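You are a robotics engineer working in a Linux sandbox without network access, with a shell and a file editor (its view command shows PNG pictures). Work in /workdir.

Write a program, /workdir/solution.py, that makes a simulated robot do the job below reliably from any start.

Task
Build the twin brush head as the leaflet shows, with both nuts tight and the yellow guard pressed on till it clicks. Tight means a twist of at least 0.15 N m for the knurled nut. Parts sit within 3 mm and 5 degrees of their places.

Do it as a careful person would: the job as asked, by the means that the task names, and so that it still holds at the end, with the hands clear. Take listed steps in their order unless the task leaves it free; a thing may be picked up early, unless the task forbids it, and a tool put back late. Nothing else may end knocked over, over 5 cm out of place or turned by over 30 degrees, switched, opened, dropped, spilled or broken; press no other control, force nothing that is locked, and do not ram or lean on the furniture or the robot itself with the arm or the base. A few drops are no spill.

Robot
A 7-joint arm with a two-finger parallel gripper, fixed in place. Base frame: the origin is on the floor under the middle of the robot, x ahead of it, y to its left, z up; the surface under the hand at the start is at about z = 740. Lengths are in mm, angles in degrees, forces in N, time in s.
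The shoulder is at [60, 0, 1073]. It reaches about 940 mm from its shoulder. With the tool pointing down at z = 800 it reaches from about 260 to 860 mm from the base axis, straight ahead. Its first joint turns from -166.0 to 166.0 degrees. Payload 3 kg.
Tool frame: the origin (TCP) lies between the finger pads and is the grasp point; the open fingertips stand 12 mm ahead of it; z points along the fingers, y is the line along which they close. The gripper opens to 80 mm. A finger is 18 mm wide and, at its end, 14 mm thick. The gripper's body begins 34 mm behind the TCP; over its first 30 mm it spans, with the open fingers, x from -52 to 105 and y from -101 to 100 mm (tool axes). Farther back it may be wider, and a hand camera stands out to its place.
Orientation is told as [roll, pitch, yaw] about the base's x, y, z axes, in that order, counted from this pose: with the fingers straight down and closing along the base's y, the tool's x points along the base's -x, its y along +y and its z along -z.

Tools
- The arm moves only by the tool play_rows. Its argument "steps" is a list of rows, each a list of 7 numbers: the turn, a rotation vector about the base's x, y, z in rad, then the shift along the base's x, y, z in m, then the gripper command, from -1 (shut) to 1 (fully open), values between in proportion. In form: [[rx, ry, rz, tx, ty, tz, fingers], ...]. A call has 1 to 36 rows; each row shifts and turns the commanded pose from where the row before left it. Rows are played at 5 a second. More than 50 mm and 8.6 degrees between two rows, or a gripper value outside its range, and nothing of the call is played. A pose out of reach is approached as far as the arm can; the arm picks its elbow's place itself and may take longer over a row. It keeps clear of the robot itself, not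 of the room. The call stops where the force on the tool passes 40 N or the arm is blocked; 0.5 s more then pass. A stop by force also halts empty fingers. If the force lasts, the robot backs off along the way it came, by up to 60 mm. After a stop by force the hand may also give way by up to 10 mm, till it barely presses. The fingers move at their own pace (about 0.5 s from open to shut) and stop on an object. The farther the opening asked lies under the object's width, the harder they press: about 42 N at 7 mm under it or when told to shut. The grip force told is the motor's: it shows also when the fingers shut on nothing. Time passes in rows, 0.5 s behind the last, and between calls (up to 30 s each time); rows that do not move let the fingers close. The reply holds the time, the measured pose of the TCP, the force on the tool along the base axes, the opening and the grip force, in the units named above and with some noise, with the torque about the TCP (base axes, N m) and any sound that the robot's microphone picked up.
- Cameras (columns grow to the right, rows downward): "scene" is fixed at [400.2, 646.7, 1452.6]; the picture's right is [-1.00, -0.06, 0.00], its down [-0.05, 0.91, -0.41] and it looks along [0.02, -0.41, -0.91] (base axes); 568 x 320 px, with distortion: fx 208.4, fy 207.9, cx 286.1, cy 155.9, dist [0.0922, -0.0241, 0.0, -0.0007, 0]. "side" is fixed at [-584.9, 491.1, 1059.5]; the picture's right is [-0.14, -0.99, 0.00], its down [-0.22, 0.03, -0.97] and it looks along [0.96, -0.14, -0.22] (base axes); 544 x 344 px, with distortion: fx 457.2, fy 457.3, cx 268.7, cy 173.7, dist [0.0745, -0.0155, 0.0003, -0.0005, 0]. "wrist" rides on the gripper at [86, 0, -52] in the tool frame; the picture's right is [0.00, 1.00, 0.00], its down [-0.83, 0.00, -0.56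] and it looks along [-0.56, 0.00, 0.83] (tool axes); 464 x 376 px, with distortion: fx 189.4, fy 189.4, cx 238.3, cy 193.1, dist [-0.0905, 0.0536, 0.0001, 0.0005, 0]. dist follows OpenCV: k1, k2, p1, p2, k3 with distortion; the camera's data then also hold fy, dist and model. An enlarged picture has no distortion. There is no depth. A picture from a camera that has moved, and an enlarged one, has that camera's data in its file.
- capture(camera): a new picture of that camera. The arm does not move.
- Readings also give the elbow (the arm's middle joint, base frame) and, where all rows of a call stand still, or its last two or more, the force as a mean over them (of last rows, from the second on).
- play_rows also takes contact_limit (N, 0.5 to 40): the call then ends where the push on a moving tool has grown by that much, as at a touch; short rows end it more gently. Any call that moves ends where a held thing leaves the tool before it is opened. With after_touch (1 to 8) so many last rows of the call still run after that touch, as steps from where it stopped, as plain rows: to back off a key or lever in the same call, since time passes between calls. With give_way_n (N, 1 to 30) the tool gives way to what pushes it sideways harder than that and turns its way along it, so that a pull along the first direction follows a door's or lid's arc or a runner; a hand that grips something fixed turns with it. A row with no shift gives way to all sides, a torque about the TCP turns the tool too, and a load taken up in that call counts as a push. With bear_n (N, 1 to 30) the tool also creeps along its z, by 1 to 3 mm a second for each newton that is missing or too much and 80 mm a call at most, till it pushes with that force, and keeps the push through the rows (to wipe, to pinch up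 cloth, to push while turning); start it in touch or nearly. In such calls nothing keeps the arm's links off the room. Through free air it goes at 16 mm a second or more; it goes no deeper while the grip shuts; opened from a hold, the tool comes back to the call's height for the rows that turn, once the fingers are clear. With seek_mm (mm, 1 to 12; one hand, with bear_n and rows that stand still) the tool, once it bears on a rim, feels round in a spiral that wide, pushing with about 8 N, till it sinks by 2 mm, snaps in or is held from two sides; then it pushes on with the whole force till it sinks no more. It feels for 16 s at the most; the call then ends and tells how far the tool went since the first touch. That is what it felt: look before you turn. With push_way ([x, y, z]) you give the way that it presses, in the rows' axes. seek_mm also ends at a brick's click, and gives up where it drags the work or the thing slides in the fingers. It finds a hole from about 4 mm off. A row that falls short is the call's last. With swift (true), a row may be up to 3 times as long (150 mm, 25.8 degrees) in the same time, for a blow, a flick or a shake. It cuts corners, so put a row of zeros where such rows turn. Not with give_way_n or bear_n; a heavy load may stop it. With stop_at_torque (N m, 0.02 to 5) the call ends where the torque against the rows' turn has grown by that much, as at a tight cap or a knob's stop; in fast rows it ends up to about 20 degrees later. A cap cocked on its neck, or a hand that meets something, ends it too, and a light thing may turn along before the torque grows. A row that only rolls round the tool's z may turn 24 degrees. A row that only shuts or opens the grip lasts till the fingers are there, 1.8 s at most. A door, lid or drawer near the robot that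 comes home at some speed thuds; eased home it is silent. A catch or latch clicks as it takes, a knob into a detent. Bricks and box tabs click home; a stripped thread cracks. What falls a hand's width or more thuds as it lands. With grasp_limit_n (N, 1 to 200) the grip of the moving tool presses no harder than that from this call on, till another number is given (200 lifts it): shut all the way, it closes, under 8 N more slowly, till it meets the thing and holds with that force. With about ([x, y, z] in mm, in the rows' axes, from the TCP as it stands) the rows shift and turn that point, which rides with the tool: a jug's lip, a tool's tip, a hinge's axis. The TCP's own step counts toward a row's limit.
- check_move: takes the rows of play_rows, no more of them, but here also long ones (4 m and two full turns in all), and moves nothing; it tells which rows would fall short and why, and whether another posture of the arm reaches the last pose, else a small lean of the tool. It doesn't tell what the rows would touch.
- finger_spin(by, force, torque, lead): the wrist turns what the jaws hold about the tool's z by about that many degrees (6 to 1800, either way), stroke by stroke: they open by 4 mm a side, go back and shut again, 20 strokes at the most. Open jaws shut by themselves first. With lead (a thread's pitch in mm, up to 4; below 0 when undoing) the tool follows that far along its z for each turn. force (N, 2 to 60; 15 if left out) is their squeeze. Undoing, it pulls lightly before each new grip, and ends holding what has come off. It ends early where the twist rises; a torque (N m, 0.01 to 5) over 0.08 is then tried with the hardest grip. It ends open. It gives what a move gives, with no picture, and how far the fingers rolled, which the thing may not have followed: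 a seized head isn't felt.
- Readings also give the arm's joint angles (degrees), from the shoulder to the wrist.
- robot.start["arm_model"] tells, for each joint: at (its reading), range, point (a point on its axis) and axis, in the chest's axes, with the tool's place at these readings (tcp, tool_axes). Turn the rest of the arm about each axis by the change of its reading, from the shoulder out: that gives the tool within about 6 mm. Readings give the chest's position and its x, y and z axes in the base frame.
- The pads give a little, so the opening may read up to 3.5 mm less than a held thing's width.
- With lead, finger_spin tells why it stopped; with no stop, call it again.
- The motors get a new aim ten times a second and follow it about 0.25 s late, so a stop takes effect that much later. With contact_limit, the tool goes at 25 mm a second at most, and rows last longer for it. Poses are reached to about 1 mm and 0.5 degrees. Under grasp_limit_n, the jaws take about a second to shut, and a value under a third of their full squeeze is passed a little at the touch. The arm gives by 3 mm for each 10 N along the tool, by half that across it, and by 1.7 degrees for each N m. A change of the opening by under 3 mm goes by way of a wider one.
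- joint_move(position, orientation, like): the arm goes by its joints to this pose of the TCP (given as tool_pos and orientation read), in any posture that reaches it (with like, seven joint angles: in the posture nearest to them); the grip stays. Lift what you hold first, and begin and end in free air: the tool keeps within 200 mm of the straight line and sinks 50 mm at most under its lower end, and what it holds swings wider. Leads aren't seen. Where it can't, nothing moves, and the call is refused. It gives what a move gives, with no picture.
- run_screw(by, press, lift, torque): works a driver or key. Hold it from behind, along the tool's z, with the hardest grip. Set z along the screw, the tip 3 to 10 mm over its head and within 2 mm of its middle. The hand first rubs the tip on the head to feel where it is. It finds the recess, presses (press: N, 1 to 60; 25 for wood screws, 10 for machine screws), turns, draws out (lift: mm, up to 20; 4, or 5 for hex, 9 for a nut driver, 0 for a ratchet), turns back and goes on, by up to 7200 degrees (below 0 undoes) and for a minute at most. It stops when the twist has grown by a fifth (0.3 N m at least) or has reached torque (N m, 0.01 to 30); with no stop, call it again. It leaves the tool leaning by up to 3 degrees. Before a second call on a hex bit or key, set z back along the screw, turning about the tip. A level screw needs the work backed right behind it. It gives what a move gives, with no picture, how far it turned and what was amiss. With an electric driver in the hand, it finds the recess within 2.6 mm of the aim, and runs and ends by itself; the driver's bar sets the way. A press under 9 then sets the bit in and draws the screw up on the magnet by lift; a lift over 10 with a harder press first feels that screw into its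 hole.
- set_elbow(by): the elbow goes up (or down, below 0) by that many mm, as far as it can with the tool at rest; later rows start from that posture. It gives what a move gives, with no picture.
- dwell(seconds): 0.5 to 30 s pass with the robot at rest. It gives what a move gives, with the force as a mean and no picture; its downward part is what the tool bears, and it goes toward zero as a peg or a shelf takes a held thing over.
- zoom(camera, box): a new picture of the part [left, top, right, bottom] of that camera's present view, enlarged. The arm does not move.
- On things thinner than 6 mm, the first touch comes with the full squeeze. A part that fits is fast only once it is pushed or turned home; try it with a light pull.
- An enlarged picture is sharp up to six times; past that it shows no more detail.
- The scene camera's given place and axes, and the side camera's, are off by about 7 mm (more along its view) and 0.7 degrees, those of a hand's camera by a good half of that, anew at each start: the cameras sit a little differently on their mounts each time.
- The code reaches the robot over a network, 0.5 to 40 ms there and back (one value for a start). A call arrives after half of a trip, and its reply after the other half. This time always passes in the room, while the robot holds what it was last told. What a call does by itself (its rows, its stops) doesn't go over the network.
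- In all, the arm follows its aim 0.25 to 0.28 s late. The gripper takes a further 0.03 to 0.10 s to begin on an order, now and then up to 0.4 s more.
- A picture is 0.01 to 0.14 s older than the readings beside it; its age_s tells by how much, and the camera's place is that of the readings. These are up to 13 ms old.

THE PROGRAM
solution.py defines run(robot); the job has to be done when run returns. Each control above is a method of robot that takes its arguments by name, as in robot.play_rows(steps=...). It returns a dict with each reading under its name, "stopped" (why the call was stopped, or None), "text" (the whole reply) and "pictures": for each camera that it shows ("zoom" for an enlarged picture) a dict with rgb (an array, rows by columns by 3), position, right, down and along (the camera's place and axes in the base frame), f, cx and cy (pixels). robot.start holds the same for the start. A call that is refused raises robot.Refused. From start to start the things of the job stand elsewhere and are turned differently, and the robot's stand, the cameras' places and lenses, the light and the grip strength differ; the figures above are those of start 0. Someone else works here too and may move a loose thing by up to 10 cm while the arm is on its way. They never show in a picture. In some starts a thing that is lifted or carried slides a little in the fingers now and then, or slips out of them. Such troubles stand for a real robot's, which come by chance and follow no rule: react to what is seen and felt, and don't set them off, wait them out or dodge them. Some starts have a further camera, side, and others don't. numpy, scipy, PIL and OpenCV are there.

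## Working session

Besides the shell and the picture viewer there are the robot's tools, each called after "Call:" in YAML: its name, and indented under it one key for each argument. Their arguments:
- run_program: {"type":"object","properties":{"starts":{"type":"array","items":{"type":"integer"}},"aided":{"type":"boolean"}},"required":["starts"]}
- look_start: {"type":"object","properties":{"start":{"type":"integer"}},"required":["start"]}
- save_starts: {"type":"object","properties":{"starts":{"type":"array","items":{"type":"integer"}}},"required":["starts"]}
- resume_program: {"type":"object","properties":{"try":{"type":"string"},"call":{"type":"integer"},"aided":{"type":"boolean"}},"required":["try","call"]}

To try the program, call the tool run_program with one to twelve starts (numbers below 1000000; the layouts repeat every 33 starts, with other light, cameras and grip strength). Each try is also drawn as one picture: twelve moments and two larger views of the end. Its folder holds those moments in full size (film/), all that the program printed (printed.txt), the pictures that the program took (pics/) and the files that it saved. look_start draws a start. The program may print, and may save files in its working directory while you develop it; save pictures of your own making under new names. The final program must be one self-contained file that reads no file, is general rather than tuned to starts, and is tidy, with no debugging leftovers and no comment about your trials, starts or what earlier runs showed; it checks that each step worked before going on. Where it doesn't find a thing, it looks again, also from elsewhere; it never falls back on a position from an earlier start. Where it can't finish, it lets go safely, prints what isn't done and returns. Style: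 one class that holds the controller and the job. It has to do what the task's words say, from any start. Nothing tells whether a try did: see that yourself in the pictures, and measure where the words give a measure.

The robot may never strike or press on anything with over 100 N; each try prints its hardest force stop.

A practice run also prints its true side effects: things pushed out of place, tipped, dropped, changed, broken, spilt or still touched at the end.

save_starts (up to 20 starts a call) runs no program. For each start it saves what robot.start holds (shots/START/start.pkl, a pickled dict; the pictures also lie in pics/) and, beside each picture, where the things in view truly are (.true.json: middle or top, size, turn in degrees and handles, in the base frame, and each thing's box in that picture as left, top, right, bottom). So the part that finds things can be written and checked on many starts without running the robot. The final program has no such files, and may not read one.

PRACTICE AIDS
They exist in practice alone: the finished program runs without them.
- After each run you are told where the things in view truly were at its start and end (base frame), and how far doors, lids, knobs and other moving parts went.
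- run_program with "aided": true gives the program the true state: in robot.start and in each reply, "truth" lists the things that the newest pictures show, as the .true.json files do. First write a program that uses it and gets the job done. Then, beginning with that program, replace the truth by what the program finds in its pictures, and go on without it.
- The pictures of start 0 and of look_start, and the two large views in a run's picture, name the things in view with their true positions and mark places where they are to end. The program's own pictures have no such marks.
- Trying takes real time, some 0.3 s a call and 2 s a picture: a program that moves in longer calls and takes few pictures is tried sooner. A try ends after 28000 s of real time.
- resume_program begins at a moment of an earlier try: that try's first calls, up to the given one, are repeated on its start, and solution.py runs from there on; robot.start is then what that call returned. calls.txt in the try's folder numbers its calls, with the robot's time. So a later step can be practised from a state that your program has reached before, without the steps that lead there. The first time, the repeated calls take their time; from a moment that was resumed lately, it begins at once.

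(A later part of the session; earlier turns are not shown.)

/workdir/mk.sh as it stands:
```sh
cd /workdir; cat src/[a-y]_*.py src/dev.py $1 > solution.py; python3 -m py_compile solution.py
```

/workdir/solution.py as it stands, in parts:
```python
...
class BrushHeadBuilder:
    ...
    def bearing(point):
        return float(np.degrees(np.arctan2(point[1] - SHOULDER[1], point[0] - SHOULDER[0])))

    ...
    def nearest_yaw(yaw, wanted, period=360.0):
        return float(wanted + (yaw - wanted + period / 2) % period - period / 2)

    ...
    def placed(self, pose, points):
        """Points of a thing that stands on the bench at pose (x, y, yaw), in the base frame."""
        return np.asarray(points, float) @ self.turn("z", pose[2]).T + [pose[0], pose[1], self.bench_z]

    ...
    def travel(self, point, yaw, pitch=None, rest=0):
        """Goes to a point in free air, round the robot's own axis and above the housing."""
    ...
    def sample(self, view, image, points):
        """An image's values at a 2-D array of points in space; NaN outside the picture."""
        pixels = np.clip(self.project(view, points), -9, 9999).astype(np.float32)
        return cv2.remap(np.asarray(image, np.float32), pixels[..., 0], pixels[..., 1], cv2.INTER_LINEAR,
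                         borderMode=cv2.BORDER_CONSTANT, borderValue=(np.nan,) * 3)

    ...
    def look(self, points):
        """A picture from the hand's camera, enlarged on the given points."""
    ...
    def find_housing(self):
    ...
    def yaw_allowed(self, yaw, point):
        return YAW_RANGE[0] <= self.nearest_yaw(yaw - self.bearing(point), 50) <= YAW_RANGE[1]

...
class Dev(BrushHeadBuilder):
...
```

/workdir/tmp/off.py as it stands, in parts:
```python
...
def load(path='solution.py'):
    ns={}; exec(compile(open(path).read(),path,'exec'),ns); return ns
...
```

```bash
cd /workdir; cat src/g_stray.py src/h_pick.py
```

```text
    # ------------------------------------------------------------------ parts that lie anyhow

    def paint(self, view, kind):
        """Where a view may show a part of a kind, from whichever side."""
        red, yellow = self.red(view), self.yellow(view)
        if kind in ("guard", "brass wheel", "red wheel"):
            return red if kind == "red wheel" else yellow
        deck = self.green(view) * self.ramp(view.light, -1.3, -1.0)
        plain = np.maximum(1 - np.max([self.bare(view), deck, red, yellow], 0), self.grey(view) * (1 - deck))
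        dark, light = {"steel wheel": (-9, -8), "collar": (0.15, -0.25), "nut": (-1.2, -0.7), "roller": (-0.6, -0.3)}[kind]
        return plain * self.ramp(view.light, dark, light)

    def rims(self, kind):
        """Points, tangents and the two surface normals along the edges of a round part that is seen from +x."""
        profile = np.array(PARTS[kind].profile) - [0, PARTS[kind].height / 2]
        spokes, up = self.ring(1, count=16), np.array([0.0, 0.0, 1.0])
        slopes = self.unit(np.diff(profile, axis=0))
        normals = [rise * spokes - run * up for run, rise in slopes[[0, *range(len(slopes)), -1]]]
        rims = [(r * spokes + z * up, np.cross(up, spokes), np.stack(normals[k:k + 2], 1))
                for k, (r, z) in enumerate(profile)]
        for (r, low), (other, high) in zip(profile, profile[1:]):
            if r == other:
                line = self.filled((0, r, low + 1), (0, r, high - 1), 3)
                count = 2 * len(line)
                rims.append((np.vstack([line, line * [1, -1, 1]]), np.tile(up, (count, 1)), np.tile([1.0, 0, 0], (count, 2, 1))))
        if kind == "nut":
            front = self.heading(np.linspace(-40, 40, 7))
            rims += [(12 * front + z * up, np.tile(up, (7, 1)), np.stack([front, front], 1)) for z in (-2, 3, 8)]
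        return [np.concatenate(column) for column in zip(*rims)]

    def guard_rims(self):
        """Points and tangents along the edges of the guard, from its middle."""
        x, y = FLANGE_HALF
        paths = [[(side * PLATE_HALF, *yz) for yz in ((PLATE_Y, 0), (WING_Y, 0), (WING_Y, PLATE_Z), (PLATE_Y, PLATE_Z), (PLATE_Y, 0))]
                 for side in (-1, 1)]
        paths += [[(-PLATE_HALF, PLATE_Y, z), (PLATE_HALF, PLATE_Y, z)] for z in (0, PLATE_Z)]
        paths += [[(-x, -y, z), (-x, y, z), (x, y, z), (x, -y, z)] for z in (0, FLANGE_Z)]
        lines = [np.linspace(a, b, int(np.linalg.norm(np.subtract(a, b)) / 12) + 3)[1:-1] for path in paths for a, b in zip(path, path[1:])]
        tangents = [np.tile(self.unit(line[-1] - line[0]), (len(line), 1)) for line in lines]
        return np.vstack(lines) - self.middle_of("guard"), np.vstack(tangents)

    def judge(self, view, kind, blur):
        """A function that tells how well poses (middles, axes) of a part agree with a view blurred by some mm."""
        blur *= view.focal[0] / (view.place[2] - self.bench_z)
        paint = cv2.GaussianBlur(self.paint(view, kind).astype(np.float32), (0, 0), blur)
        slopes = np.gradient(cv2.GaussianBlur(np.log(view.rgb + 8), (0, 0), blur) * blur, axis=(1, 0))

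        def spread(middles, axes, points):
            return middles[:, None] + points @ axes.transpose(0, 2, 1)

        def painted(*pose):
            return np.nan_to_num(self.sample(view, paint, spread(*pose))).mean(1)

        def outlined(middles, axes, points, tangents):
            edge = spread(middles, axes, points)
            along = self.unit(self.project(view, spread(middles, axes, points + tangents / 2)) - self.project(view, edge))
            right, down = (np.nan_to_num(self.sample(view, slope, edge)) for slope in slopes)
            crossing = (np.linalg.norm(right * along[..., 1:] - down * along[..., :1], axis=2)
                        - np.linalg.norm(right * along[..., :1] + down * along[..., 1:], axis=2))
            return np.tanh(np.maximum(crossing, 0) / 0.07)

        if kind == "guard":
            walls, rims = 0.95 * (self.guard_points() - self.middle_of(kind)), self.guard_rims()
            return lambda *pose: 0.5 * painted(*pose, walls) + 0.6 * outlined(*pose, *rims).mean(1)
        radius, half = PARTS[kind].width / 2, PARTS[kind].height / 2
        inside = np.vstack([self.ring(r, z, count=10) for r in (0.6 * radius, radius - 2) for z in (2 - half, 0, half - 2)])
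        outside = np.vstack([self.ring(radius + 2, count=20)] + [self.filled((0, y, -half), (0, y, half))
                                                                 for y in (-radius - 2, radius + 2)])
        outside[:20, 2] = -(half + 2) * np.sign(outside[:20, 0])
        face = np.vstack([self.ring(share * radius, half, count=10) for share in (0.55, 0.75)])
        points, tangents, normals = self.rims(kind)

        def agreement(middles, axes):
            up, ray = axes[..., 2], self.unit(view.place - middles)
            side = self.unit(np.cross(up, ray))
            axes = np.stack([np.cross(side, up), side, up], 2)
            sight = np.einsum("nij,ni->nj", axes, ray)
            shown = np.einsum("mkj,nj->nmk", normals, sight).max(2) > 0.1
            edges = np.sum(outlined(middles, axes, points, tangents) * shown, 1) / shown.sum(1)
            facing = axes * np.stack([np.ones(len(up)), np.ones(len(up)), np.sign(sight[:, 2])], 1)[:, None]
            mirrored = self.ramp(np.abs(up[:, 2]), 0.7, 0.9) * (kind == "nut")   # the side of a standing nut shows the bench
            filled = (1 - mirrored) * painted(middles, axes, inside) + mirrored * 0.9 * painted(middles, facing, face)
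            return 0.6 * filled - 0.4 * painted(middles, facing, outside) + 0.6 * edges

        return agreement

    @staticmethod
    def middle_of(kind):
        return np.array([0, PLATE_Y, PLATE_Z / 2] if kind == "guard" else [0, 0, PARTS[kind].height / 2])

    def fit_stray(self, views, kind, voxels, taken):
        """The pose at which a part of a kind agrees best with the views, among voxels and clear of what is 'taken'."""
        size = 40 if kind == "guard" else PARTS[kind].width / 2
        half = PARTS[kind].height / 2
        if kind == "guard":
            probes, corners = 0.9 * (self.guard_points() - self.middle_of(kind)), self.guard_rims()[0]
        else:
            probes = np.vstack([self.ring(size - 3.5, z, count=10) for z in (3.5 - half, half - 3.5)])
            corners = np.vstack([self.ring(r, z - half) for r, z in PARTS[kind].profile[1:-1]])
        judges = {blur: [self.judge(view, kind, blur * (1 + (kind == "guard"))) for view in views] for blur in (2.5, 1.0, 0.4)}

        def best_of(middles, axes, blur, count):
            points = middles[:, None] + probes @ axes.transpose(0, 2, 1)
            clash = np.isfinite(taken.query(points, distance_upper_bound=3)[0])
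            lowest, slant = middles[:, 2] + (axes[:, 2] @ corners.T).min(1) - self.bench_z, axes[:, 2, 2] ** 2
            resting = np.exp(-np.minimum(lowest ** 2, (lowest - DECK_Z) ** 2) / 6 - 50 * slant * (1 - slant))
            scores = (np.mean([judge(middles, axes) for judge in judges[blur]], 0)
                      - clash.mean(1) + np.minimum(lowest + 1, 0) / 20 + 0.06 * resting)
            order = np.argsort(-scores)[:count]
            return middles[order], axes[order], scores[order]

        def refine(middles, axes, stages):
            for blur, step in stages:
                picks = np.arange(240) % len(middles)
                jitter = step * self.chance.normal(size=(2, 240, 3)) * (np.arange(240) >= len(middles))[:, None]
                middles, axes, scores = best_of(middles[picks] + 0.6 * jitter[0],
                                                Rotation.from_rotvec(jitter[1] / size).as_matrix() @ axes[picks], blur, 20)
            return SimpleNamespace(kind=kind, middle=middles[0], axes=axes[0], score=scores[0])

        shown = np.sort(self.seen(views, lambda view: self.paint(view, kind), voxels.reshape(len(voxels), -1, 3)).filled(0), 0)
        hull = gaussian_filter(shown[:2].mean(0).reshape(voxels.shape[:3]), size / 12)
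        odds = hull.ravel().astype(float) ** 4 * np.isinf(taken.query(voxels.reshape(-1, 3), distance_upper_bound=7)[0])
        if odds.max() < 0.2 ** 4:
            return SimpleNamespace(kind=kind, score=0.0)
        middles = self.chance.choice(voxels.reshape(-1, 3), 1200, p=odds / odds.sum())
        turns = Rotation.random(1200, random_state=self.chance).as_matrix()
        middles[:4] = self.placed(self.kit, [[*xy, z + half] for xy in SPINDLES for z in (HEX_Z, STUD_Z - 4)])
        turns[:200] = np.eye(3)
        fine = [(1.0, step) for step in (2, 1.5, 1)] + [(0.4, step) for step in (1, 0.7, 0.5, 0.3)]
        coarse = [(2.5, size * share) for share in (0.35, 0.3, 0.25, 0.2, 0.15, 0.1)]
        first = refine(*best_of(middles, turns, 2.5, 60)[:2], coarse + fine)
        fits = [first]
        if kind == "guard":
            for resting in ((0, 0), (180, 0), (90, 0), (-102, 0), (0, 90), (0, -90)):
                turns = Rotation.from_euler("xyz", [(*resting, yaw) for yaw in np.arange(0, 360, 0.3)], degrees=True).as_matrix()
                middles[:, 2] = self.bench_z - (corners @ turns[0, 2]).min()
                fits.append(refine(*best_of(middles, turns, 2.5, 30)[:2], coarse + fine))
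            best = max(fits, key=lambda fit: fit.score)
            fits += [refine(best.middle[None], (best.axes @ self.turn("y", angle))[None], coarse + fine) for angle in (90, 180, 270)]
        elif kind in ("nut", "collar") and first.score > 0.4:
            middles = first.middle + self.chance.normal(size=(1200, 3))
            for chosen in (np.abs(turns[:, 2, 2]) < 0.4, np.abs(turns[:, 2, 2]) > 0.7):
                fits.append(refine(*best_of(middles[chosen], turns[chosen], 1.0, 30)[:2], fine))
                if kind == "nut":
                    fits.append(refine(fits[-1].middle[None], (fits[-1].axes @ self.turn("x", 180))[None], fine))
        return max(fits, key=lambda fit: fit.score)

    def examine(self, spot):
        """Looks at a spot from all round. Gives the missing part that lies there, with its middle and axes, or None."""
        kinds, housing = self.missing(), np.linalg.norm(spot[:2] - self.kit[:2]) < 1
        reach, height = (108, 160) if housing else (40, 160 if self.covered(spot, [], 25) else 60)
        span = reach + (70 if "guard" in kinds else 10 if housing else 25)
        views, self.grip = [], 1.0
        for turn in (-80, 10, 100, 190):
            yaw = self.bearing(spot) + turn
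            point = spot - 40 * self.heading(yaw)
            point = SHOULDER + np.clip(self.radius(point), 330, 770) * self.heading(self.bearing(point))
            if (spot - point) @ self.heading(yaw) > -25:
                self.travel([*point[:2], self.bench_z + 215], yaw, rest=3)
                views.append(self.look(np.vstack([self.ring(span, self.bench_z + 15, spot[:2]),
                                                  self.ring(span / 2, self.bench_z + height, spot[:2])])))
        voxels = np.stack([self.grid(spot, reach, 4, z) for z in range(4, height, 4)])
        taken = cKDTree(self.solids())
        stray = max((self.fit_stray(views, kind, voxels, taken) for kind in kinds), key=lambda fit: fit.score)
        if stray.score < (0.7 if stray.kind == "guard" else 0.75):
            return None
        if stray.kind not in ("nut", "guard") and stray.axes[2, 2] < 0:
            stray.axes = stray.axes @ self.turn("x", 180)
        return stray

    # ------------------------------------------------------------------ picking up

    def set_opening(self, opening):
        self.grip = float(np.clip(opening / 40 - 1, -1, 1))
        self.play([[0, 0, 0, 0, 0, 0, self.grip]] * 2)

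    def gripping(self):
        return max(self.held.width - 6, 0.8) < self.reading["finger_gap"] < self.held.width + 2.5

    def inspect(self, part):
        """Hovers over a part of the stock and corrects its pose. Gives a wide view, or None if the part is gone."""
        bearing = self.bearing(part.pose)
        spot = SHOULDER + np.clip(self.radius(part.pose) + 20, 340, 760) * self.heading(bearing)
        self.travel([*spot[:2], self.bench_z + CARRY_Z + 35], bearing, rest=3)
        view = self.enlarged()
        if part.kind == "guard":
            part.pose, score = self.guard_pose([view], part.pose, 14)
            return view if score > 0.8 else None
        points = self.grid(part.pose, 50, CELL, 0)
        score = self.likeness(view, part.kind, points) * (np.linalg.norm(points[..., :2] - part.pose[:2], axis=2) < 10)
        if score.max() < 0.1:
            return None
        part.pose[:2] = points[np.unravel_index(score.argmax(), score.shape)][:2]
        return view

    def grasp_point(self, part, along):
        return self.placed(part.pose, [along, PLATE_Y * (part.kind == "guard"), PARTS[part.kind].hold])

    def yaw_allowed(self, yaw, point):
        return YAW_RANGE[0] <= self.nearest_yaw(yaw - self.bearing(point), 50) <= YAW_RANGE[1]

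    def plan_grasp(self, part, view):
        """The yaw of the upright hand, and the place along the guard, that keep it clearest; None if there is no room."""
        opening, bearing = PARTS[part.kind].width + 16, self.bearing(part.pose)
        solids, litter = self.around(self.solids(), part.pose, 200), self.around(self.litter, part.pose, 200)
        above = self.grid(part.pose, 140, 3, 50)
        yellow = above[self.sample(view, self.deep_yellow(view), above) > 0.5]
        pads = np.array([[x, side * (opening / 2 + y), 10] for x in range(-12, 13, 4) for y in range(-2, 19, 4) for side in (-1, 1)])
        bare, plans = self.bare(view), []
        if part.kind == "guard":
            options = [(self.nearest_yaw(part.pose[2] + half, bearing + 50), GUARD_GRIP_X, half == 0) for half in (0, 180)]
        else:
            options = [(bearing + turn, 0.0, abs(turn - 45) / 1000) for turn in np.arange(YAW_RANGE[0], YAW_RANGE[1] + 1, 5)]
        for yaw, along, cost in options:
            point = self.grasp_point(part, along)
            axes = self.leaning(point, yaw)
            gap = self.clearance(solids, point, axes, opening)
            if gap > 3 and self.yaw_allowed(yaw, point) and abs(self.lean_needed(point)) <= 6:
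                cost += 2 * self.ramp(gap, 20, 0) ** 2 + self.ramp(self.clearance(litter, point, axes, opening), 10, 0)
                if part.kind != "guard":
                    cost += (5 * np.nan_to_num(1 - self.sample(view, bare, (point + pads @ axes.T)[None])).mean()
                             + 0.3 * self.ramp(self.clearance(yellow, point, axes, opening), 10, 0) + (axes[2, 1] / 0.15) ** 2)
                plans.append((cost, yaw, along))
        return min(plans)[1:] if plans else None

    def grasp(self, part, yaw, along):
        """Takes a part that stands on the bench; False, with the hand back up, if that fails."""
        size, point = PARTS[part.kind], self.grasp_point(part, along)
        self.grip = (size.width + 16) / 40 - 1
        self.travel([*point[:2], self.safe_height()], yaw)
        upright = self.turn("z", part.pose[2] if part.kind == "guard" else yaw)
        face = (self.follow([(point + [0, 0, 55], self.leaning(point, yaw))], step=25, rest=3)
                and self.measure(part.kind, self.placed(part.pose, [0, 0, size.height]), upright, 5))
        if face:
            part.pose = np.array([*face.middle[:2], self.yaw_of(face.axes)])
            if part.kind == "guard":
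                yaw = self.nearest_yaw(part.pose[2], yaw, 180)
            point = self.grasp_point(part, along)
            axes = self.leaning(point, yaw)
            point[2] += 2 * abs(axes[2, 0]) + (size.width / 2 + 15) * abs(axes[2, 1])
        if not (face and self.follow([(point + [0, 0, 30], axes)], step=10)
                and self.follow([(point, axes)], step=4, rest=1, contact_limit=8)):
            self.awkward.append(part.pose[:2].copy())
            self.rise()
            return False
        self.set_opening(0)
        spin = self.nearest_yaw(part.pose[2] - yaw, 0)
        offset = (face.middle - self.pos) @ self.axes
        offset[1] = -PLATE_Y * np.cos(np.radians(spin)) * (part.kind == "guard")
        self.held = SimpleNamespace(kind=part.kind, width=size.width, depth=size.hold + 3, offset=offset, spin=spin,
                                    axes=self.attitude(0, np.degrees(np.arcsin(self.axes[2, 0]))).T)
        if self.gripping():
            self.rise()
        if not self.gripping():
            self.let_go()
        return self.held is not None

    def take(self, kind):
        """One try at lifting a part of a kind from the stock."""
        part = min((part for part in self.stock if part.kind == kind), default=None,
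                   key=lambda part: np.linalg.norm(part.pose[:2] - self.kit[:2]))
        if part is None:
            return False
        self.stock = [other for other in self.stock if other is not part]
        view = self.inspect(part)
        if view is None:
            return False
        plan = self.plan_grasp(part, view)
        if plan is None:
            self.relocate(part)
        return plan is not None and self.grasp(part, *plan)

    # ------------------------------------------------------------------ the part in the hand

    def face_in_hand(self):
        return self.pos + self.axes @ self.held.offset

    def foot_height(self):
        return self.face_in_hand()[2] - PARTS[self.held.kind].height - self.bench_z

    def tilt_in_hand(self):
        return np.degrees(np.arccos(min(-self.held.axes[2, 2], 1)))

    def check_hold(self):
        """Measures how the part sits in the hand; False if it is not seen there."""
        held = self.held
        guess = self.axes @ held.axes @ self.turn("z", 180 * round(held.spin / 180))
        face = self.gripping() and self.measure(held.kind, self.face_in_hand(), guess, 8, (3, 1, 5))
        if face:
            turned = self.axes.T @ face.axes
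            held.offset = (face.middle - self.pos) @ self.axes
            held.spin = np.degrees(np.arctan2(turned[1, 0], turned[1, 1]))
            held.axes = turned @ self.turn("z", -held.spin)
        return bool(face)

    def aim(self, foot, yaw):
        """The tool's pose, at a yaw, that stands the held part upright on a point."""
        axes = self.turn("z", yaw) @ self.held.axes.T
        return foot + [0, 0, PARTS[self.held.kind].height] - axes @ self.held.offset, axes

    def carry(self, point, yaw):
        """Brings the tool over a point, at the carrying height; False if the part is lost on the way."""
        self.travel([*point[:2], self.safe_height()], self.nearest_yaw(yaw, self.bearing(point) + 50))
        return self.gripping()

    def let_go(self):
        self.set_opening(self.held.width + (5 if self.held.kind == "guard" else 8))
        self.held = None
        self.rise(rest=3)
```

```bash
cd /workdir; cat src/i_rescue.py src/j_fit.py
```

```text
    # ------------------------------------------------------------------ standing a part on a free spot

    def standing_pitch(self, kind, up, middle):
        """The pitch of the hand that best stands up a part with that axis and middle (tool frame), and the tilt left."""
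        options = []
        for end in (1,) if kind in ("nut", "guard") else (1, -1):
            height = np.clip(self.middle_of(kind)[2] - end * up @ middle, 15, 40)
            lowest, highest = -21 - (height - 6) / 2, 40 + (height - 6) * 0.85
            wanted = np.degrees(np.arctan2(end * up[0], -end * up[2])) if abs(up[1]) < 0.9 else 0.0
            pitch = np.clip(wanted, max(lowest, -30), min(highest, 65))
            options.append((np.degrees(np.arccos(np.clip(end * up @ self.attitude(0, pitch)[2], -1, 1))), pitch))
        tilt, pitch = min(options)
        return pitch, tilt

    def free_spots(self, kind):
        """Places within easy reach where a part can be set down and taken up again, the best first."""
        spots = self.room[:, :2]
        solids = self.solids()
        clear = np.minimum(self.room[:, 2], cKDTree(solids[:, :2]).query(spots)[0]) - self.extent(kind)
        points = np.vstack([solids, self.litter])
        high = cKDTree(points[points[:, 2] > self.bench_z + 45, :2]).query(spots)[0]
        score = (3 * np.minimum(clear, 20) + np.minimum(clear, 60) + np.minimum(high, 170) / 2
                 - 3 * np.maximum(np.abs(np.linalg.norm(spots - SHOULDER[:2], axis=1) - 570) - 170, 0)
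                 - np.linalg.norm(spots - self.pos[:2], axis=1) / 50)
        return [np.array([*spots[k], self.bench_z]) for k in np.argsort(-score)[:600:4] if clear[k] > 8]

    def plan_set_down(self):
        """The spot, and the tool's place, yaw and pitch, for setting the held part down; None if there is no room."""
        held = self.held
        turned = held.axes @ self.turn("z", held.spin)
        foot = held.offset - PARTS[held.kind].height * turned[:, 2]
        middle, body = foot + turned @ self.middle_of(held.kind), foot + self.body(held.kind) @ turned.T
        pitch, tilt = self.standing_pitch(held.kind, turned[:, 2], middle)
        tilted = self.attitude(0, pitch)
        height = max(-(body @ tilted[2]).min(), self.hand_below(tilted, held.width + 8) + 1.5)
        best_turn = (180 if tilt > 60 else -110) - self.yaw_of(tilted @ turned)
        obstacles, plans = np.vstack([self.solids(), self.litter]), []
        for rank, spot in enumerate(self.free_spots(held.kind)):
            near = self.around(obstacles, spot)
            for turn in range(-90, 181, 30):
                yaw = self.bearing(spot) + turn
                axes = self.attitude(yaw, pitch)
                point = spot + [*-(axes @ middle)[:2], height]
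                arm = self.arm_for(point, axes)
                if arm is None or self.arm_for(point + [0, 0, CARRY_Z], axes) is None or np.min(arm[:, 2] - ARM[:, 2]) < self.bench_z + 20:
                    continue
                gap = self.clearance(near, point, axes, held.width + 8, arm)
                facing = abs(self.nearest_yaw(turn - best_turn, 0)) / 45 if held.kind == "guard" else 0
                if gap > 4:
                    plans.append((rank / 30 + self.ramp(gap, 20, 4) + facing + abs(pitch * turn) / 4000, spot, point, yaw))
            if len(plans) > 25:
                break
        return (*min(plans, key=lambda plan: plan[0])[1:], pitch) if plans else None

    def set_down(self):
        """Sets the held part on a free spot, as upright as the hand can. Gives the spot, or None if the part is lost."""
        for _ in range(3):
            plan = self.plan_set_down()
            if plan is None:
                raise RuntimeError("there is no free spot on the bench")
            spot, point, yaw, pitch = plan
            axes = self.attitude(yaw, pitch)
            if (self.carry(point, yaw) and self.follow([(self.pos, axes)], rest=2)
                    and self.follow([(point + [0, 0, 8], axes)], step=5, contact_limit=6)):
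                self.follow([(point - [0, 0, 1], axes)], step=1.5, rest=1, contact_limit=4)
                self.let_go()
                return spot
            if not self.gripping():
                self.let_go()
                return None
            self.room = self.room[np.linalg.norm(self.room[:, :2] - spot[:2], axis=1) > 60]
            self.rise()
        raise RuntimeError("the part in the hand could not be set down")

    def grips(self, stray):
        """Ways to hold a part that lies anyhow: the point between the pads, the closing line, the width and a cost."""
        size, up = PARTS[stray.kind], stray.axes[:, 2]
        if stray.kind == "guard":
            spots = ([((x, PLATE_Y, PLATE_Z - 6), 1, abs(x) / 100) for x in (0, -25, 25, -42, 42)]
                     + [((x, y, z), 0, 1 - z / 200) for x in (-PLATE_HALF, PLATE_HALF) for y in (WING_Y + 5, WING_Y + 11)
                        for z in (50, 75, PLATE_Z - 7, PLATE_Z - 2, PLATE_Z + 2)]
                     + [((0, FLANGE_HALF[1] - 3, FLANGE_Z / 2), 2, 2.5)])
            return [(stray.middle + stray.axes @ (spot - self.middle_of("guard")), side * stray.axes[:, axis],
                     FLANGE_Z if axis == 2 else size.width, cost + max(spot[2] - PLATE_Z + 6, 0) / 8)
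                    for spot, axis, cost in spots for side in (1, -1)]
        level = self.unit(np.cross(up, [0.01, 0, 1]))
        lines = Rotation.from_rotvec(np.radians(np.arange(0, 360, 12))[:, None] * up).apply(level)
        rim = size.width / 2 - 11 if "wheel" in stray.kind else 0
        return ([(stray.middle + share * (size.height / 2 - 4) * up, line, size.width, 0.0) for line in lines for share in (-1, 0, 1)]
                + [(stray.middle + rim * np.array([0, 0, 1]), side * up, size.height, 1.0) for side in (1, -1)])

    def plan_rescue(self, stray):
        """The tool's pose and the width for taking up a part that lies anyhow; None if the hand has no room."""
        body = stray.middle + (self.body(stray.kind) - self.middle_of(stray.kind)) @ stray.axes.T
        solids = self.around(np.vstack([self.solids(), body[:len(body) * (stray.kind == "guard")]]), stray.middle, 450)
        litter = self.around(self.litter, stray.middle)
        litter = litter[cKDTree(body[:, :2]).query(litter[:, :2])[0] > 12]
        options = []
        for centre, line, width, cost in self.grips(stray):
            if abs(line[2]) > 0.5:
                continue
            down = self.unit(line * line[2] - [0, 0, 1])
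            for pitch in range(-30, 55, 6):
                axes = np.stack([np.cross(line, down), line, down], 1) @ self.turn("y", pitch)
                for back in (2, 7):
                    point = centre - back * axes[:, 2]
                    if point[2] - self.hand_below(axes, width + 10) > self.bench_z + 1:
                        _, tilt = self.standing_pitch(stray.kind, stray.axes[:, 2] @ axes, (stray.middle - point) @ axes)
                        tried = sum(np.linalg.norm(point - old[0]) < 10 and np.linalg.norm(axes - old[1]) < 0.3 for old in self.tried)
                        options.append((cost + np.interp(tilt, (0, 45, 95, 180), (0, 1.1, 1.3, 3.4)) + abs(pitch) / 60 + tried
                                        + 2 * abs(line[2]) + back / 30 + np.linalg.norm(centre - stray.middle) / 100,
                                        point, axes, width))
        best = (np.inf, None)
        for cost, point, axes, width in sorted(options, key=lambda option: option[0]):
            if cost > best[0]:
                break
            arm = self.arm_for(point, axes)
            if arm is not None and self.arm_for(self.way_out(point, axes), axes) is not None:
                gap = self.clearance(solids, point, axes, width + 10, arm)
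                if gap > 1:
                    cost += 1.5 * self.ramp(gap, 8, 0) + self.ramp(self.clearance(litter, point, axes, width + 10, arm), 6, 0)
                    best = min(best, (cost, (point, axes, width)), key=lambda plan: plan[0])
        return best[1]

    def way_out(self, point, axes):
        """The point at the carrying height from which the fingers aim at a point."""
        return point + axes[:, 2] * (self.bench_z + CARRY_Z + 25 - point[2]) / axes[2, 2]

    def rescue(self, stray, point, axes, width):
        """Takes up a part as planned and sets it on a free spot. Gives that spot, or None."""
        top = self.way_out(point, axes)
        self.tried.append((point, axes))
        self.grip = (width + 10) / 40 - 1
        yaw = np.degrees(np.arctan2(-axes[0, 1], axes[1, 1]))
        self.travel(top, self.nearest_yaw(yaw, self.bearing(top) + 50))
        self.follow([(top, axes)], rest=2)
        if self.follow([(point - 15 * axes[:, 2], axes)], step=5, rest=2, contact_limit=10):
            self.follow([(point, axes)], step=2, rest=2, contact_limit=6)
        if np.linalg.norm(self.pos - point) < 6:
            self.set_opening(0)
            face = stray.middle + stray.axes @ ([0, 0, PARTS[stray.kind].height] - self.middle_of(stray.kind))
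            self.held = SimpleNamespace(kind=stray.kind, width=width, depth=105 if stray.kind == "guard" else 55, spin=0.0,
                                        offset=(face - self.pos) @ self.axes, axes=self.axes.T @ stray.axes)
            if not self.gripping():
                self.set_opening(width + 10)
        if not self.follow([(top, axes)], step=20):
            self.follow([(top, axes)], step=10)
        if self.held and self.gripping():
            return self.set_down()
        self.held = None
        return None

    def set_right(self, stray):
        """Enters a part in the stock, first moving it and what blocks it, unless it stands ready. False if that fails."""
        for _ in range(5):
            if stray is None:
                break
            foot = stray.middle - stray.axes @ self.middle_of(stray.kind)
            if stray.kind == "nut" and cdist([self.in_kit(foot)], np.c_[SPINDLES, [STACK_Z] * 2]).min() < 6:
                raise RuntimeError("a nut is stuck on its stud")
            ready = (stray.axes[2, 2] > 0.97 and abs(foot[2] - self.bench_z) < 3.5 and self.within_easy_reach(foot)
                     and all(np.linalg.norm(foot[:2] - xy) > 12 for xy in self.awkward))
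            plan = None if ready else self.plan_rescue(stray)
            if ready or plan:
                self.litter = self.litter[np.linalg.norm((self.litter - stray.middle)[:, :2], axis=1) > self.extent(stray.kind) + 14]
            if ready:
                self.stock.append(SimpleNamespace(kind=stray.kind, pose=np.array([*foot[:2], self.yaw_of(stray.axes)])))
                return True
            if plan:
                spot = self.rescue(stray, *plan)
                stray = None if spot is None else self.examine(spot)
                self.upset = stray is None
            elif not self.move_neighbour(stray.middle):
                break
        return False

    def move_neighbour(self, point):
        """Moves the part of the stock that is likeliest to be in the hand's way at a point."""
        def distance(part):
            return np.linalg.norm(part.pose[:2] - point[:2]) - self.extent(part.kind) - 50 * (part.kind == "guard")

        part = min(self.stock, key=distance, default=None)
        if part is None or distance(part) > 60:
            return False
        self.room = self.room[np.linalg.norm(self.room[:, :2] - point[:2], axis=1) > 260]
        return self.relocate(part)

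    def relocate(self, part):
        """Moves a standing part to a free spot."""
        self.stock = [other for other in self.stock if other is not part]
        self.awkward.append(part.pose[:2].copy())
        return self.set_right(SimpleNamespace(kind=part.kind, middle=self.placed(part.pose, self.middle_of(part.kind)),
                                              axes=self.turn("z", part.pose[2])))

    def take_stock(self):
        """Surveys the bench and searches it, until every part that is still needed stands ready."""
        for _ in range(5):
            for spot in self.survey()[:8]:
                while self.missing() and not self.upset and self.set_right(self.examine(spot)):
                    if not self.covered(spot, [], 0):
                        break
            for part in self.stock:
                if not self.upset and any(part is other for other in self.stock) and not self.within_easy_reach(part.pose):
                    self.relocate(part)
            if not self.upset:
                break
        self.misses = self.misses + 1 if self.missing() else 0

    # ------------------------------------------------------------------ fitting

    def places(self):
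        """The job in the leaflet's order.

        Each place has the part's yaw in the kit and these heights: the tip of the spindle or pin, the rim that the
        bore must pass, the part's foot when it is seated, and the lowest TCP at which the hand clears the rest.
        """
        def place(name, kind, xy, spin, tip, rim, seat, floor):
            return SimpleNamespace(name=name, kind=kind, xy=np.array(xy), spin=spin, tip=tip, rim=rim, seat=seat, floor=floor)

        sides = ("left", "right")
        return ([place(f"the {kind} of layer {level + 1} on the {side}", kind, xy, 180,
                       STUD_Z, HEX_Z, WASHER_Z + level * WHEEL.height, 109)
                 for level, pair in enumerate(LAYERS) for kind, xy, side in zip(pair, SPINDLES, sides)]
                + [place(f"the {side} nut", "nut", xy, 180, STUD_Z, STUD_Z, STACK_Z, 145) for xy, side in zip(SPINDLES, sides)]
                + [place(f"the {side} roller", "roller", xy, 90, ROLLER_PIN_Z, ROLLER_PIN_Z, DECK_Z, 103)
                   for xy, side in zip(ROLLER_PINS, sides)]
                + [place("the guard", "guard", GUARD_PINS.mean(0), 0, GUARD_PIN_Z, GUARD_PIN_Z, DECK_Z, 128)])

    def fitting_yaw(self, place):
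        return self.kit[2] + place.spin - self.held.spin

    def handy(self, place):
        """Whether the part is held so that it can be fitted."""
        aside = (self.held.axes @ self.turn("z", self.held.spin)).T @ -self.held.offset
        wanted = GUARD_GRIP_X if place.kind == "guard" else 0
        return (self.tilt_in_hand() < 7 and abs(aside[0] - wanted) < 6
                and self.yaw_allowed(self.fitting_yaw(place), self.kit))

    def over_place(self, place, height, nudge=(0, 0, 0)):
        """The tool's pose that holds the part's foot at a height over its place, nudged along tool x, y and in yaw."""
        yaw = self.fitting_yaw(place) + nudge[2]
        point, axes = self.aim(self.placed(self.kit, [*place.xy, height]) + self.attitude(yaw) @ [*nudge[:2], 0], yaw)
        point[2] = max(point[2], self.bench_z + place.floor)
        return point, axes

    def thread_on(self, place):
        """Lowers the held part past the rim of its spindle or pins, feeling for it if need be."""
        hexagon, limit = PARTS[place.kind].hexagon, 8 if place.kind == "nut" else 16
        depth = {"nut": place.rim - 5, "guard": place.seat - 2}.get(place.kind, place.seat + 1)
        for x, y, turn in ((0, 0, 0), (0, 0, 0), (1.5, 0, 0), (-1.5, 0, 0), (0, 1.3, 6), (0, -1.3, -6),
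                           (3, 0, 0), (-3, 0, 0), (0, 0, 15), (0, 0, -15), (0, 0, 30)):
            nudge = (x, y, turn * hexagon)
            self.follow([self.over_place(place, place.tip + 7, nudge)], step=30, rest=3)
            if not (self.check_hold() and self.handy(place)):
                return False
            self.follow([self.over_place(place, place.tip + 4, nudge)], rest=1)
            if self.follow([self.over_place(place, place.rim + 2, nudge)], step=3, rest=1, contact_limit=limit):
                self.follow([self.over_place(place, place.rim - 5, nudge)], step=1.3, contact_limit=limit)
            if not self.gripping():
                return False
            if self.foot_height() < place.rim - 2.4:
                if place.kind != "nut":
                    self.follow([self.over_place(place, depth)], step=1.5 if place.kind == "guard" else 5, contact_limit=limit)
                return True
            self.shift([0, 0, place.tip + 7 - self.foot_height()], step=10)
        return False

    def seated(self, place, yaw):
        """Whether the camera, from over the place, sees the part's face where it belongs."""
        middle = self.placed(self.kit, [*place.xy, place.seat + PARTS[place.kind].height])
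        point = np.array([*middle[:2], self.safe_height()])
        yaw = self.nearest_yaw(yaw, self.bearing(point) + 50)
        if np.linalg.norm(self.pos - point) > 15 or abs(yaw - self.yaw) > 5:
            self.travel(point, yaw, rest=3)
        face = self.measure(place.kind, middle, self.turn("z", self.kit[2]), 3, share=0.38)
        if not face or np.linalg.norm(face.middle - middle) > 2.2:
            return False
        if "wheel" in place.kind:
            bristles = np.stack([middle + self.ring(radius, -1) for radius in (15, 19, 23)])
            return np.nan_to_num(self.sample(face.view, self.paint(face.view, place.kind), bristles)).mean() > 0.65
        return np.mean(np.split(face.seen, 2)[0] if place.kind == "collar" else face.seen) > 0.5

    def regrip(self, place, height):
        """Opens the jaws and sets the hand upright on the axis of a stud, with some turn in reserve."""
        self.set_opening(PARTS["nut"].width + 12)
        yaw = max(self.yaw, min(self.yaw + 60, self.bearing(self.pos) - 40))
        self.follow([(self.placed(self.kit, [*place.xy, height]), self.attitude(yaw))], step=2, rest=2)

    def resists(self):
        """Whether the nut between the jaws stands a twist that counts as tight."""
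        self.set_opening(0)
        rows = [[0, 0, -np.radians(6), 0, 0, 0, self.grip]] * 4
        tight = not self.play(rows, stop_at_torque=TIGHT) and "torque" in self.reading["stopped"]
        self.play(rows[:2])     # the hand springs back at a stop, and the last twist has to be a tightening one
        self.set_opening(PARTS["nut"].width + 12)
        return tight

    def tighten(self, place):
        """Runs the nut that the hand holds on its stud down until it is tight."""
        if np.linalg.norm(self.held.offset[:2]) > 1.2 or self.tilt_in_hand() > 1.5:
            self.regrip(place, self.foot_height() + PARTS["nut"].hold)
        for _ in range(7):
            self.reading = self.robot.finger_spin(by=850, force=15, torque=NUT_TORQUE, lead=THREAD_PITCH)
            self.regrip(place, place.floor + 1)
            if self.resists():
                return True
        return False

    def press_home(self):
        """Presses the guard down until it is heard to click."""
        for force in (15, 22, 30):
            self.play([[0, 0, 0, 0, 0, 0, self.grip]] * 6, bear_n=force)
            if "snap" in self.sounds or "click" in self.sounds:
                return True
        return False

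    def put_on(self, place):
        """One try at taking a part and fitting it."""
        if not self.take(place.kind):
            return False
        self.sounds, yaw = "", self.fitting_yaw(place)
        over = self.over_place(place, CARRY_Z)[0]
        if self.handy(place) and self.carry(over, yaw) and self.thread_on(place):
            fast = self.tighten(place) if place.kind == "nut" else self.press_home() if place.kind == "guard" else True
        elif self.gripping():
            self.rise()
            spot = self.set_down()
            if spot is not None:
                self.set_right(self.examine(spot))
            return False
        else:
            fast = place.kind not in ("nut", "guard")
        self.let_go()
        return fast and (self.seated(place, yaw) or self.seated(place, yaw + 60))

    def fit(self, place):
        for _ in range(6):
            if self.put_on(place):
                self.fitted.append(place)
                return
            if self.missing():
                self.take_stock()
        raise RuntimeError(f"{place.name} could not be fitted")

    def withdraw(self):
        """Leaves the hand empty and well above the work."""
        if self.held and self.gripping():
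            self.rise()
            self.set_down()
        self.held = None
        self.rise(100)

    def build(self):
        try:
            try:
                self.find_housing()
                self.calibrate()
                self.take_stock()
                for place in self.places():
                    self.fit(place)
            finally:
                self.withdraw()
        except (RuntimeError, self.robot.Refused) as error:
            print(f"Stopped: {error}. Not done: {', '.join(place.name for place in self.places()[len(self.fitted):])}.")
```

```bash
cd /workdir; cat src/dev.py; cat tmp/full.py; cat tmp/x10.py; ls runs | tail -30; ls shots; ls start0 start0/pics; ls pics | head -30
```

```text
import pickle, time, os
def fmt(x):
    if isinstance(x,np.ndarray): return str(np.round(x,1).tolist())
    if isinstance(x,float): return f'{x:.2f}'
    return str(x)
class Timed:
    def __init__(s,r): s._r=r; s.T={}
    def __getattr__(s,k):
        f=getattr(s._r,k)
        if k in('start','Refused'): return f
        def g(*a,**kw):
            t=time.time(); r=f(*a,**kw); e=s.T.setdefault(k,[0,0]); e[0]+=1; e[1]+=time.time()-t; return r
        return g
class Dev(BrushHeadBuilder):
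    def __init__(s, robot):
        s.log=[]; s.tag=''; s.last_pic=None; s.lines=[]; s.events=[]; s.t0=time.time(); s.done=0
        super().__init__(Timed(robot))
    def p(s,*a): s.lines.append(' '.join(map(str,a)))
    def ev(s,t): s.events.append(f'{t}@{s.reading["time"]:.0f}'); s.p('##',t)
    def view_of(s, picture, on_hand=True):
        s.last_pic=picture
        return super().view_of(picture,on_hand)
    def enlarged(s,*a,**k):
        v=super().enlarged(*a,**k)
        s.log.append(dict(pic=s.last_pic,tag=s.tag,reading={k:v for k,v in s.reading.items() if k not in('pictures','text','arm_model')},kit=s.kit,err=s.mount_error.copy(),cast=s.cast,bench_z=s.bench_z))
        return v
    def show(s,tag=''):
        l=s.reading
        s.p(tag,'t',l['time'],'kit',fmt(s.in_kit(s.pos)) if s.kit is not None else fmt(s.pos),'o',l['orientation'],'F',l['force'],'gap',l['finger_gap'],l['grip_force'],('STOP '+l['stopped'][:75].replace('stopped in row','r').replace('the force on the tool','F')[:60]) if l['stopped'] else '')
    def save(s):
        pickle.dump(s.log,open('log.pkl','wb'))
        s.p('real',round(time.time()-s.t0),{k:(v[0],round(v[1])) for k,v in s.robot.T.items()})
        open('dev.txt','w').write('\n'.join(s.lines)+'\n'); print('done',s.done,'real',round(time.time()-s.t0),' '.join(s.events)[:700])
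    def play(s,rows,**o):
        r=super().play(rows,**o)
        if not r: s.show('   stop')
        if not r and 'as much as' not in s.reading['stopped'] and 'torque' not in s.reading['stopped']: s.ev('STOP:'+s.reading['stopped'].split(':')[-1][:30])
        if 'heard' in s.reading: s.ev('heard:'+str(s.reading['heard']))
        return r
    def survey(s):
        tag=s.tag; s.tag='survey'; n=len(s.log); r=super().survey(); s.tag=tag
        if n>12: s.ev('survey')
        s.p(f'survey#{n}',' '.join(f'{p.kind[:2]}{getattr(p,"score",9):.2f}' for p in s.stock),'missing',s.missing(),'spots',[fmt(s.in_kit(x)[:2]) for x in r[:8]],len(r))
        s.log[-1]['state']=s.state()
        return r
    def state(s):
        import copy
        return copy.deepcopy({k:getattr(s,k) for k in('stock','fitted','clutter','litter','room','awkward','tried','leaflet','misses','held')})
    def examine(s,spot):
        tag=s.tag; s.tag='examine'; n=len(s.log); st=s.state(); s.fits=[]; t=time.process_time(); r=super().examine(spot); s.tag=tag
        if len(s.log)>n: s.log[n].update(spot=spot,state=st,views=len(s.log)-n)
        s.p(f'examine#{n}',fmt(s.in_kit(spot)[:2]),'r',round(s.radius(spot)),s.fits,'cpu',round(time.process_time()-t,1),'->',None if r is None else (r.kind,fmt(s.in_kit(r.middle)),'up',np.round(r.axes[:,2]@s.turn('z',s.kit[2]),2).tolist()))
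        s.ev('ex:'+('-' if r is None else r.kind[:3]))
        return r
    def fit_stray(s,views,kind,voxels,taken):
        r=super().fit_stray(views,kind,voxels,taken); s.fits.append(f'{kind[:3]}{r.score:.2f}'); return r
    def plan_rescue(s,stray):
        r=super().plan_rescue(stray)
        s.p('  plan_rescue',stray.kind,None if r is None else (fmt(s.in_kit(r[0])),'dir',np.round(r[1][:,2]@s.turn('z',s.kit[2]),2).tolist(),'line',np.round(r[1][:,1]@s.turn('z',s.kit[2]),2).tolist(),r[2]))
        if r is None: s.ev('noplan')
        return r
    def rescue(s,stray,*plan):
        s.ev('rescue:'+stray.kind[:3]); r=super().rescue(stray,*plan); s.show('  rescued' if r is not None else '  RESCUE FAILED'); return r
    def plan_set_down(s):
        r=super().plan_set_down()
        s.p('  plan_set_down',None if r is None else (fmt(s.in_kit(r[0])[:2]),'r',round(s.radius(r[0])),'z',fmt(r[1][2]-s.bench_z),'turn',round(r[2]-s.bearing(r[0])),'pitch',round(r[3])),'gap',s.reading['finger_gap'])
        return r
    def fit_housing(s,views):
        q=super().fit_housing(views); s.p('cal',fmt(s.kit),fmt(s.bench_z),fmt(s.mount_error),fmt(q)); return q
    def fit_face(s,view,kind,middle,axes,reach,slack):
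        m,A,q=super().fit_face(view,kind,middle,axes,reach,slack)
        s.log[-1].update(fit=(kind,middle,axes,reach,slack),got=(m,A,q),held=s.held is not None)
        d=(m-middle)@axes; rot=Rotation.from_matrix(axes.T@A).as_euler('xyz',degrees=True)
        s.p(f'  fit#{len(s.log)-1}',kind,'hand' if s.held else 'seat' if reach==3 else 'bench',f'q{q[:48].mean():.2f}/{q[48:].mean():.2f}','d',fmt(d),'rot',fmt(rot),'gap',s.reading['finger_gap'])
        if s.held and (np.linalg.norm(d)>2.5 or np.hypot(*rot[:2])>2.5 or q.mean()<.5): s.ev(f'slid:{kind[:3]}')
        return m,A,q
    def inspect(s,part):
        r=super().inspect(part)
        if r is None: s.p('inspect miss',f'#{len(s.log)-1}',part.kind,fmt(part.pose)); s.ev('gone:'+part.kind[:3])
        return r
    def grasp(s,part,yaw,along):
        s.p('grasp',part.kind,fmt(part.pose),'r',round(s.radius(part.pose)),'turn',round(yaw-s.bearing(part.pose)),'along',along,'t',s.reading['time'])
        r=super().grasp(part,yaw,along)
        if not r: s.show('  GRASP FAILED'); s.ev('nograsp:'+part.kind[:3])
        return r
    def set_down(s):
        s.ev('setdown:'+s.held.kind[:3]); return super().set_down()
    def let_go(s):
        s.show('  release'); s.p('   foot',fmt(s.foot_height()),'elbow J3',s.reading['joint angles'][2]); super().let_go()
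    def fit(s,place):
        s.p('==',place.name); super().fit(place); s.done+=1
    def tighten(s,place):
        s.show('  tighten'); r=super().tighten(place); s.p('  ',r,s.reading.get('fingers rolled'),s.reading['joint angles'],s.reading['stopped']); return r
    def regrip(s,*a):
        s.p('   spin',s.reading.get('fingers rolled'),s.reading['stopped'],'z',fmt(s.pos[2]-s.bench_z),'J',s.reading['joint angles']); super().regrip(*a)
    def resists(s):
        r=super().resists(); s.p('   resists',r); return r
    def square_up(s,rest):
        j=s.reading['joint angles'][2]; super().square_up(rest); s.p('  squared',j,s.reading['joint angles'][2])
    def seated(s,*a):
        r=super().seated(*a)
        if not r: s.ev('unseated')
        return r
def run(robot):
    b=Dev(robot)
    try: b.build()
    finally: b.save()
def run(robot):
    b=Dev(robot)
    b.find_housing()
    yaw=b.kit[2]-90
    p=b.placed(b.kit,[0,40,215])
    pic=None
    b.travel(p,b.nearest_yaw(b.kit[2]-90+180,b.bearing(p)+50),rest=1)
    b.travel(p,b.yaw,pitch=-25,rest=3)
    v=b.enlarged((0,0,1,1))
    x,z=np.meshgrid(np.linspace(-230,230,920),np.linspace(250,0,590))
    P=b.placed(b.kit,np.stack([x,210+z/1.6,z],-1))
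    cv2.imwrite('leaf.png',np.nan_to_num(b.sample(v,v.rgb,P))[...,::-1].clip(0,255).astype(np.uint8))
020_start11
020_start12
020_start2
020_start3
020_start4
020_start5
020_start6
020_start8
021_start11
021_start8
022_start11
022_start4
023_start13
023_start14
023_start15
023_start16
023_start17
023_start18
023_start19
023_start9
024_start13
024_start15
025_start0
025_start12
025_start15
025_start17
025_start18
025_start19
025_start5
025_start6
0
1
10
11
12
13
14
15
16
17
18
19
2
3
4
5
6
7
8
9
start0:
pics

start0/pics:
000_scene.json
000_scene.png
000_side.json
000_side.png
000_wrist.json
000_wrist.png
```

```bash
cd /workdir; cp solution.py tmp/solution_025.py
cat > tmp/x10.py <<'EOF'
def run(robot):
    b=Dev(robot)
    b.find_housing()
    p=b.placed(b.kit,[0,20,260])
    yaw=b.nearest_yaw(b.kit[2]-90,b.bearing(p)+50)
    print(b.kit, yaw-b.bearing(p))
    out=[]
    for yw,pitch in ((b.kit[2]-90,-20),(b.kit[2]+90,35)):
        yw=b.nearest_yaw(yw,b.bearing(p)+50)
        if not b.yaw_allowed(yw,p): continue
        b.travel(p,yw,pitch=pitch,rest=3)
        v=b.look(b.placed(b.kit,[[x,210+z/1.6,z] for x in (-200,200) for z in (0,240)]))
        x,z=np.meshgrid(np.linspace(-230,230,920),np.linspace(250,0,590))
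        P=b.placed(b.kit,np.stack([x,210+z/1.6,z],-1))
        cv2.imwrite(f'leaf{len(out)}.png',np.nan_to_num(b.sample(v,v.rgb,P))[...,::-1].clip(0,255).astype(np.uint8))
        out.append(1)
EOF
bash mk.sh tmp/x10.py; ls runs/025_start0 runs/025_start0/film; ls shots/3 shots/3/pics; python3 -c "
import json;d=json.load(open('shots/3/pics/000_scene.true.json'));print(json.dumps(d)[:3000])"
```

```text
runs/025_start0:
calls.txt
dev.txt
film
film.png
log.pkl
pics
printed.txt
solution.py

runs/025_start0/film:
00_0s.png
01_26s.png
02_64s.png
03_111s.png
04_144s.png
05_202s.png
06_251s.png
07_350s.png
08_433s.png
09_655s.png
10_1006s.png
11_1094s.png
shots/3:
pics
start.pkl

shots/3/pics:
000_scene.json
000_scene.png
000_scene.true.json
000_side.json
000_side.png
000_side.true.json
000_wrist.json
000_wrist.png
000_wrist.true.json
{"time_s": 0.0, "things": [{"name": "steel wire wheel", "centre": [179.0, 551.0, 747.0], "size": [57.0, 58.0, 14.0], "yaw": 159.0, "tilt": 0, "foot_top_z": [740.0, 754.0], "box": [236, 236, 255, 257]}, {"name": "spacer collar", "centre": [363.0, 283.0, 747.0], "size": [24.0, 24.0, 14.0], "yaw": -7.0, "tilt": 0, "foot_top_z": [740.0, 754.0], "box": [240, 154, 246, 161]}, {"name": "steel wire wheel", "centre": [73.0, 477.0, 747.0], "size": [57.0, 58.0, 14.0], "yaw": 102.0, "tilt": 0, "foot_top_z": [740.0, 754.0], "box": [276, 230, 293, 250]}, {"name": "spacer collar", "centre": [317.0, 318.0, 747.0], "size": [24.0, 24.0, 14.0], "yaw": 132.0, "tilt": 0, "foot_top_z": [740.0, 754.0], "box": [245, 166, 251, 173]}, {"name": "brass wire wheel", "centre": [212.0, 404.0, 747.0], "size": [57.0, 58.0, 14.0], "yaw": 125.0, "tilt": 0, "foot_top_z": [740.0, 754.0], "box": [252, 193, 268, 209]}, {"name": "spacer collar", "centre": [744.0, 432.0, 747.0], "size":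 [24.0, 24.0, 14.0], "yaw": 140.0, "tilt": 0, "foot_top_z": [740.0, 754.0], "box": [136, 145, 145, 152]}, {"name": "brass wire wheel", "centre": [86.0, 631.0, 747.0], "size": [57.0, 58.0, 14.0], "yaw": -58.0, "tilt": 0, "foot_top_z": [740.0, 754.0], "box": [247, 278, 267, 303]}, {"name": "spacer collar", "centre": [373.0, 331.0, 747.0], "size": [24.0, 24.0, 14.0], "yaw": 57.0, "tilt": 0, "foot_top_z": [740.0, 754.0], "box": [231, 163, 238, 169]}, {"name": "red nylon wheel", "centre": [99.0, 349.0, 747.0], "size": [57.0, 58.0, 14.0], "yaw": -118.0, "tilt": 0, "foot_top_z": [740.0, 754.0], "box": [287, 194, 303, 210]}, {"name": "spacer collar", "centre": [424.0, 309.0, 747.0], "size": [24.0, 24.0, 14.0], "yaw": 116.0, "tilt": 0, "foot_top_z": [740.0, 754.0], "box": [223, 154, 230, 160]}, {"name": "red nylon wheel", "centre": [341.0, 658.0, 747.0], "size": [57.0, 58.0, 14.0], "yaw": -163.0, "tilt": 0, "foot_top_z": [740.0, 754.0], "box": [173, 245, 193, 267]}, {"name": "spacer collar", "centre": [478.0, 623.0, 747.0], "size": [24.0, 24.0, 14.0], "yaw": -125.0, "tilt": 0, "foot_top_z": [740.0, 754.0], "box": [153, 221, 163, 229]}, {"name": "guide roller", "centre": [427.0, 599.0, 760.0], "size": [22.0, 22.0, 40.0], "yaw": -119.0, "tilt": 0, "foot_top_z": [740.0, 780.0], "box": [167, 220, 180, 229]}, {"name": "guide roller", "centre": [553.0, 599.0, 760.0], "size": [22.0, 22.0, 40.0], "yaw": 71.0, "tilt": 0, "foot_top_z": [740.0, 780.0], "box": [136, 203, 151, 212]}, {"name": "knurled nut", "centre": [633.0, 658.0, 750.0], "size": [24.0, 24.0, 21.0], "yaw": 168.0, "tilt": 0, "foot_top_z": [740.0, 761.0], "box": [107, 209, 119, 217]}, {"name": "knurled nut", "centre": [438.0, 359.0, 750.0], "size": [24.0, 24.0, 21.0], "yaw": -44.0, "tilt": 0, "foot_top_z": [740.0, 761.0], "box":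 [212, 161, 220, 169]}]}
```

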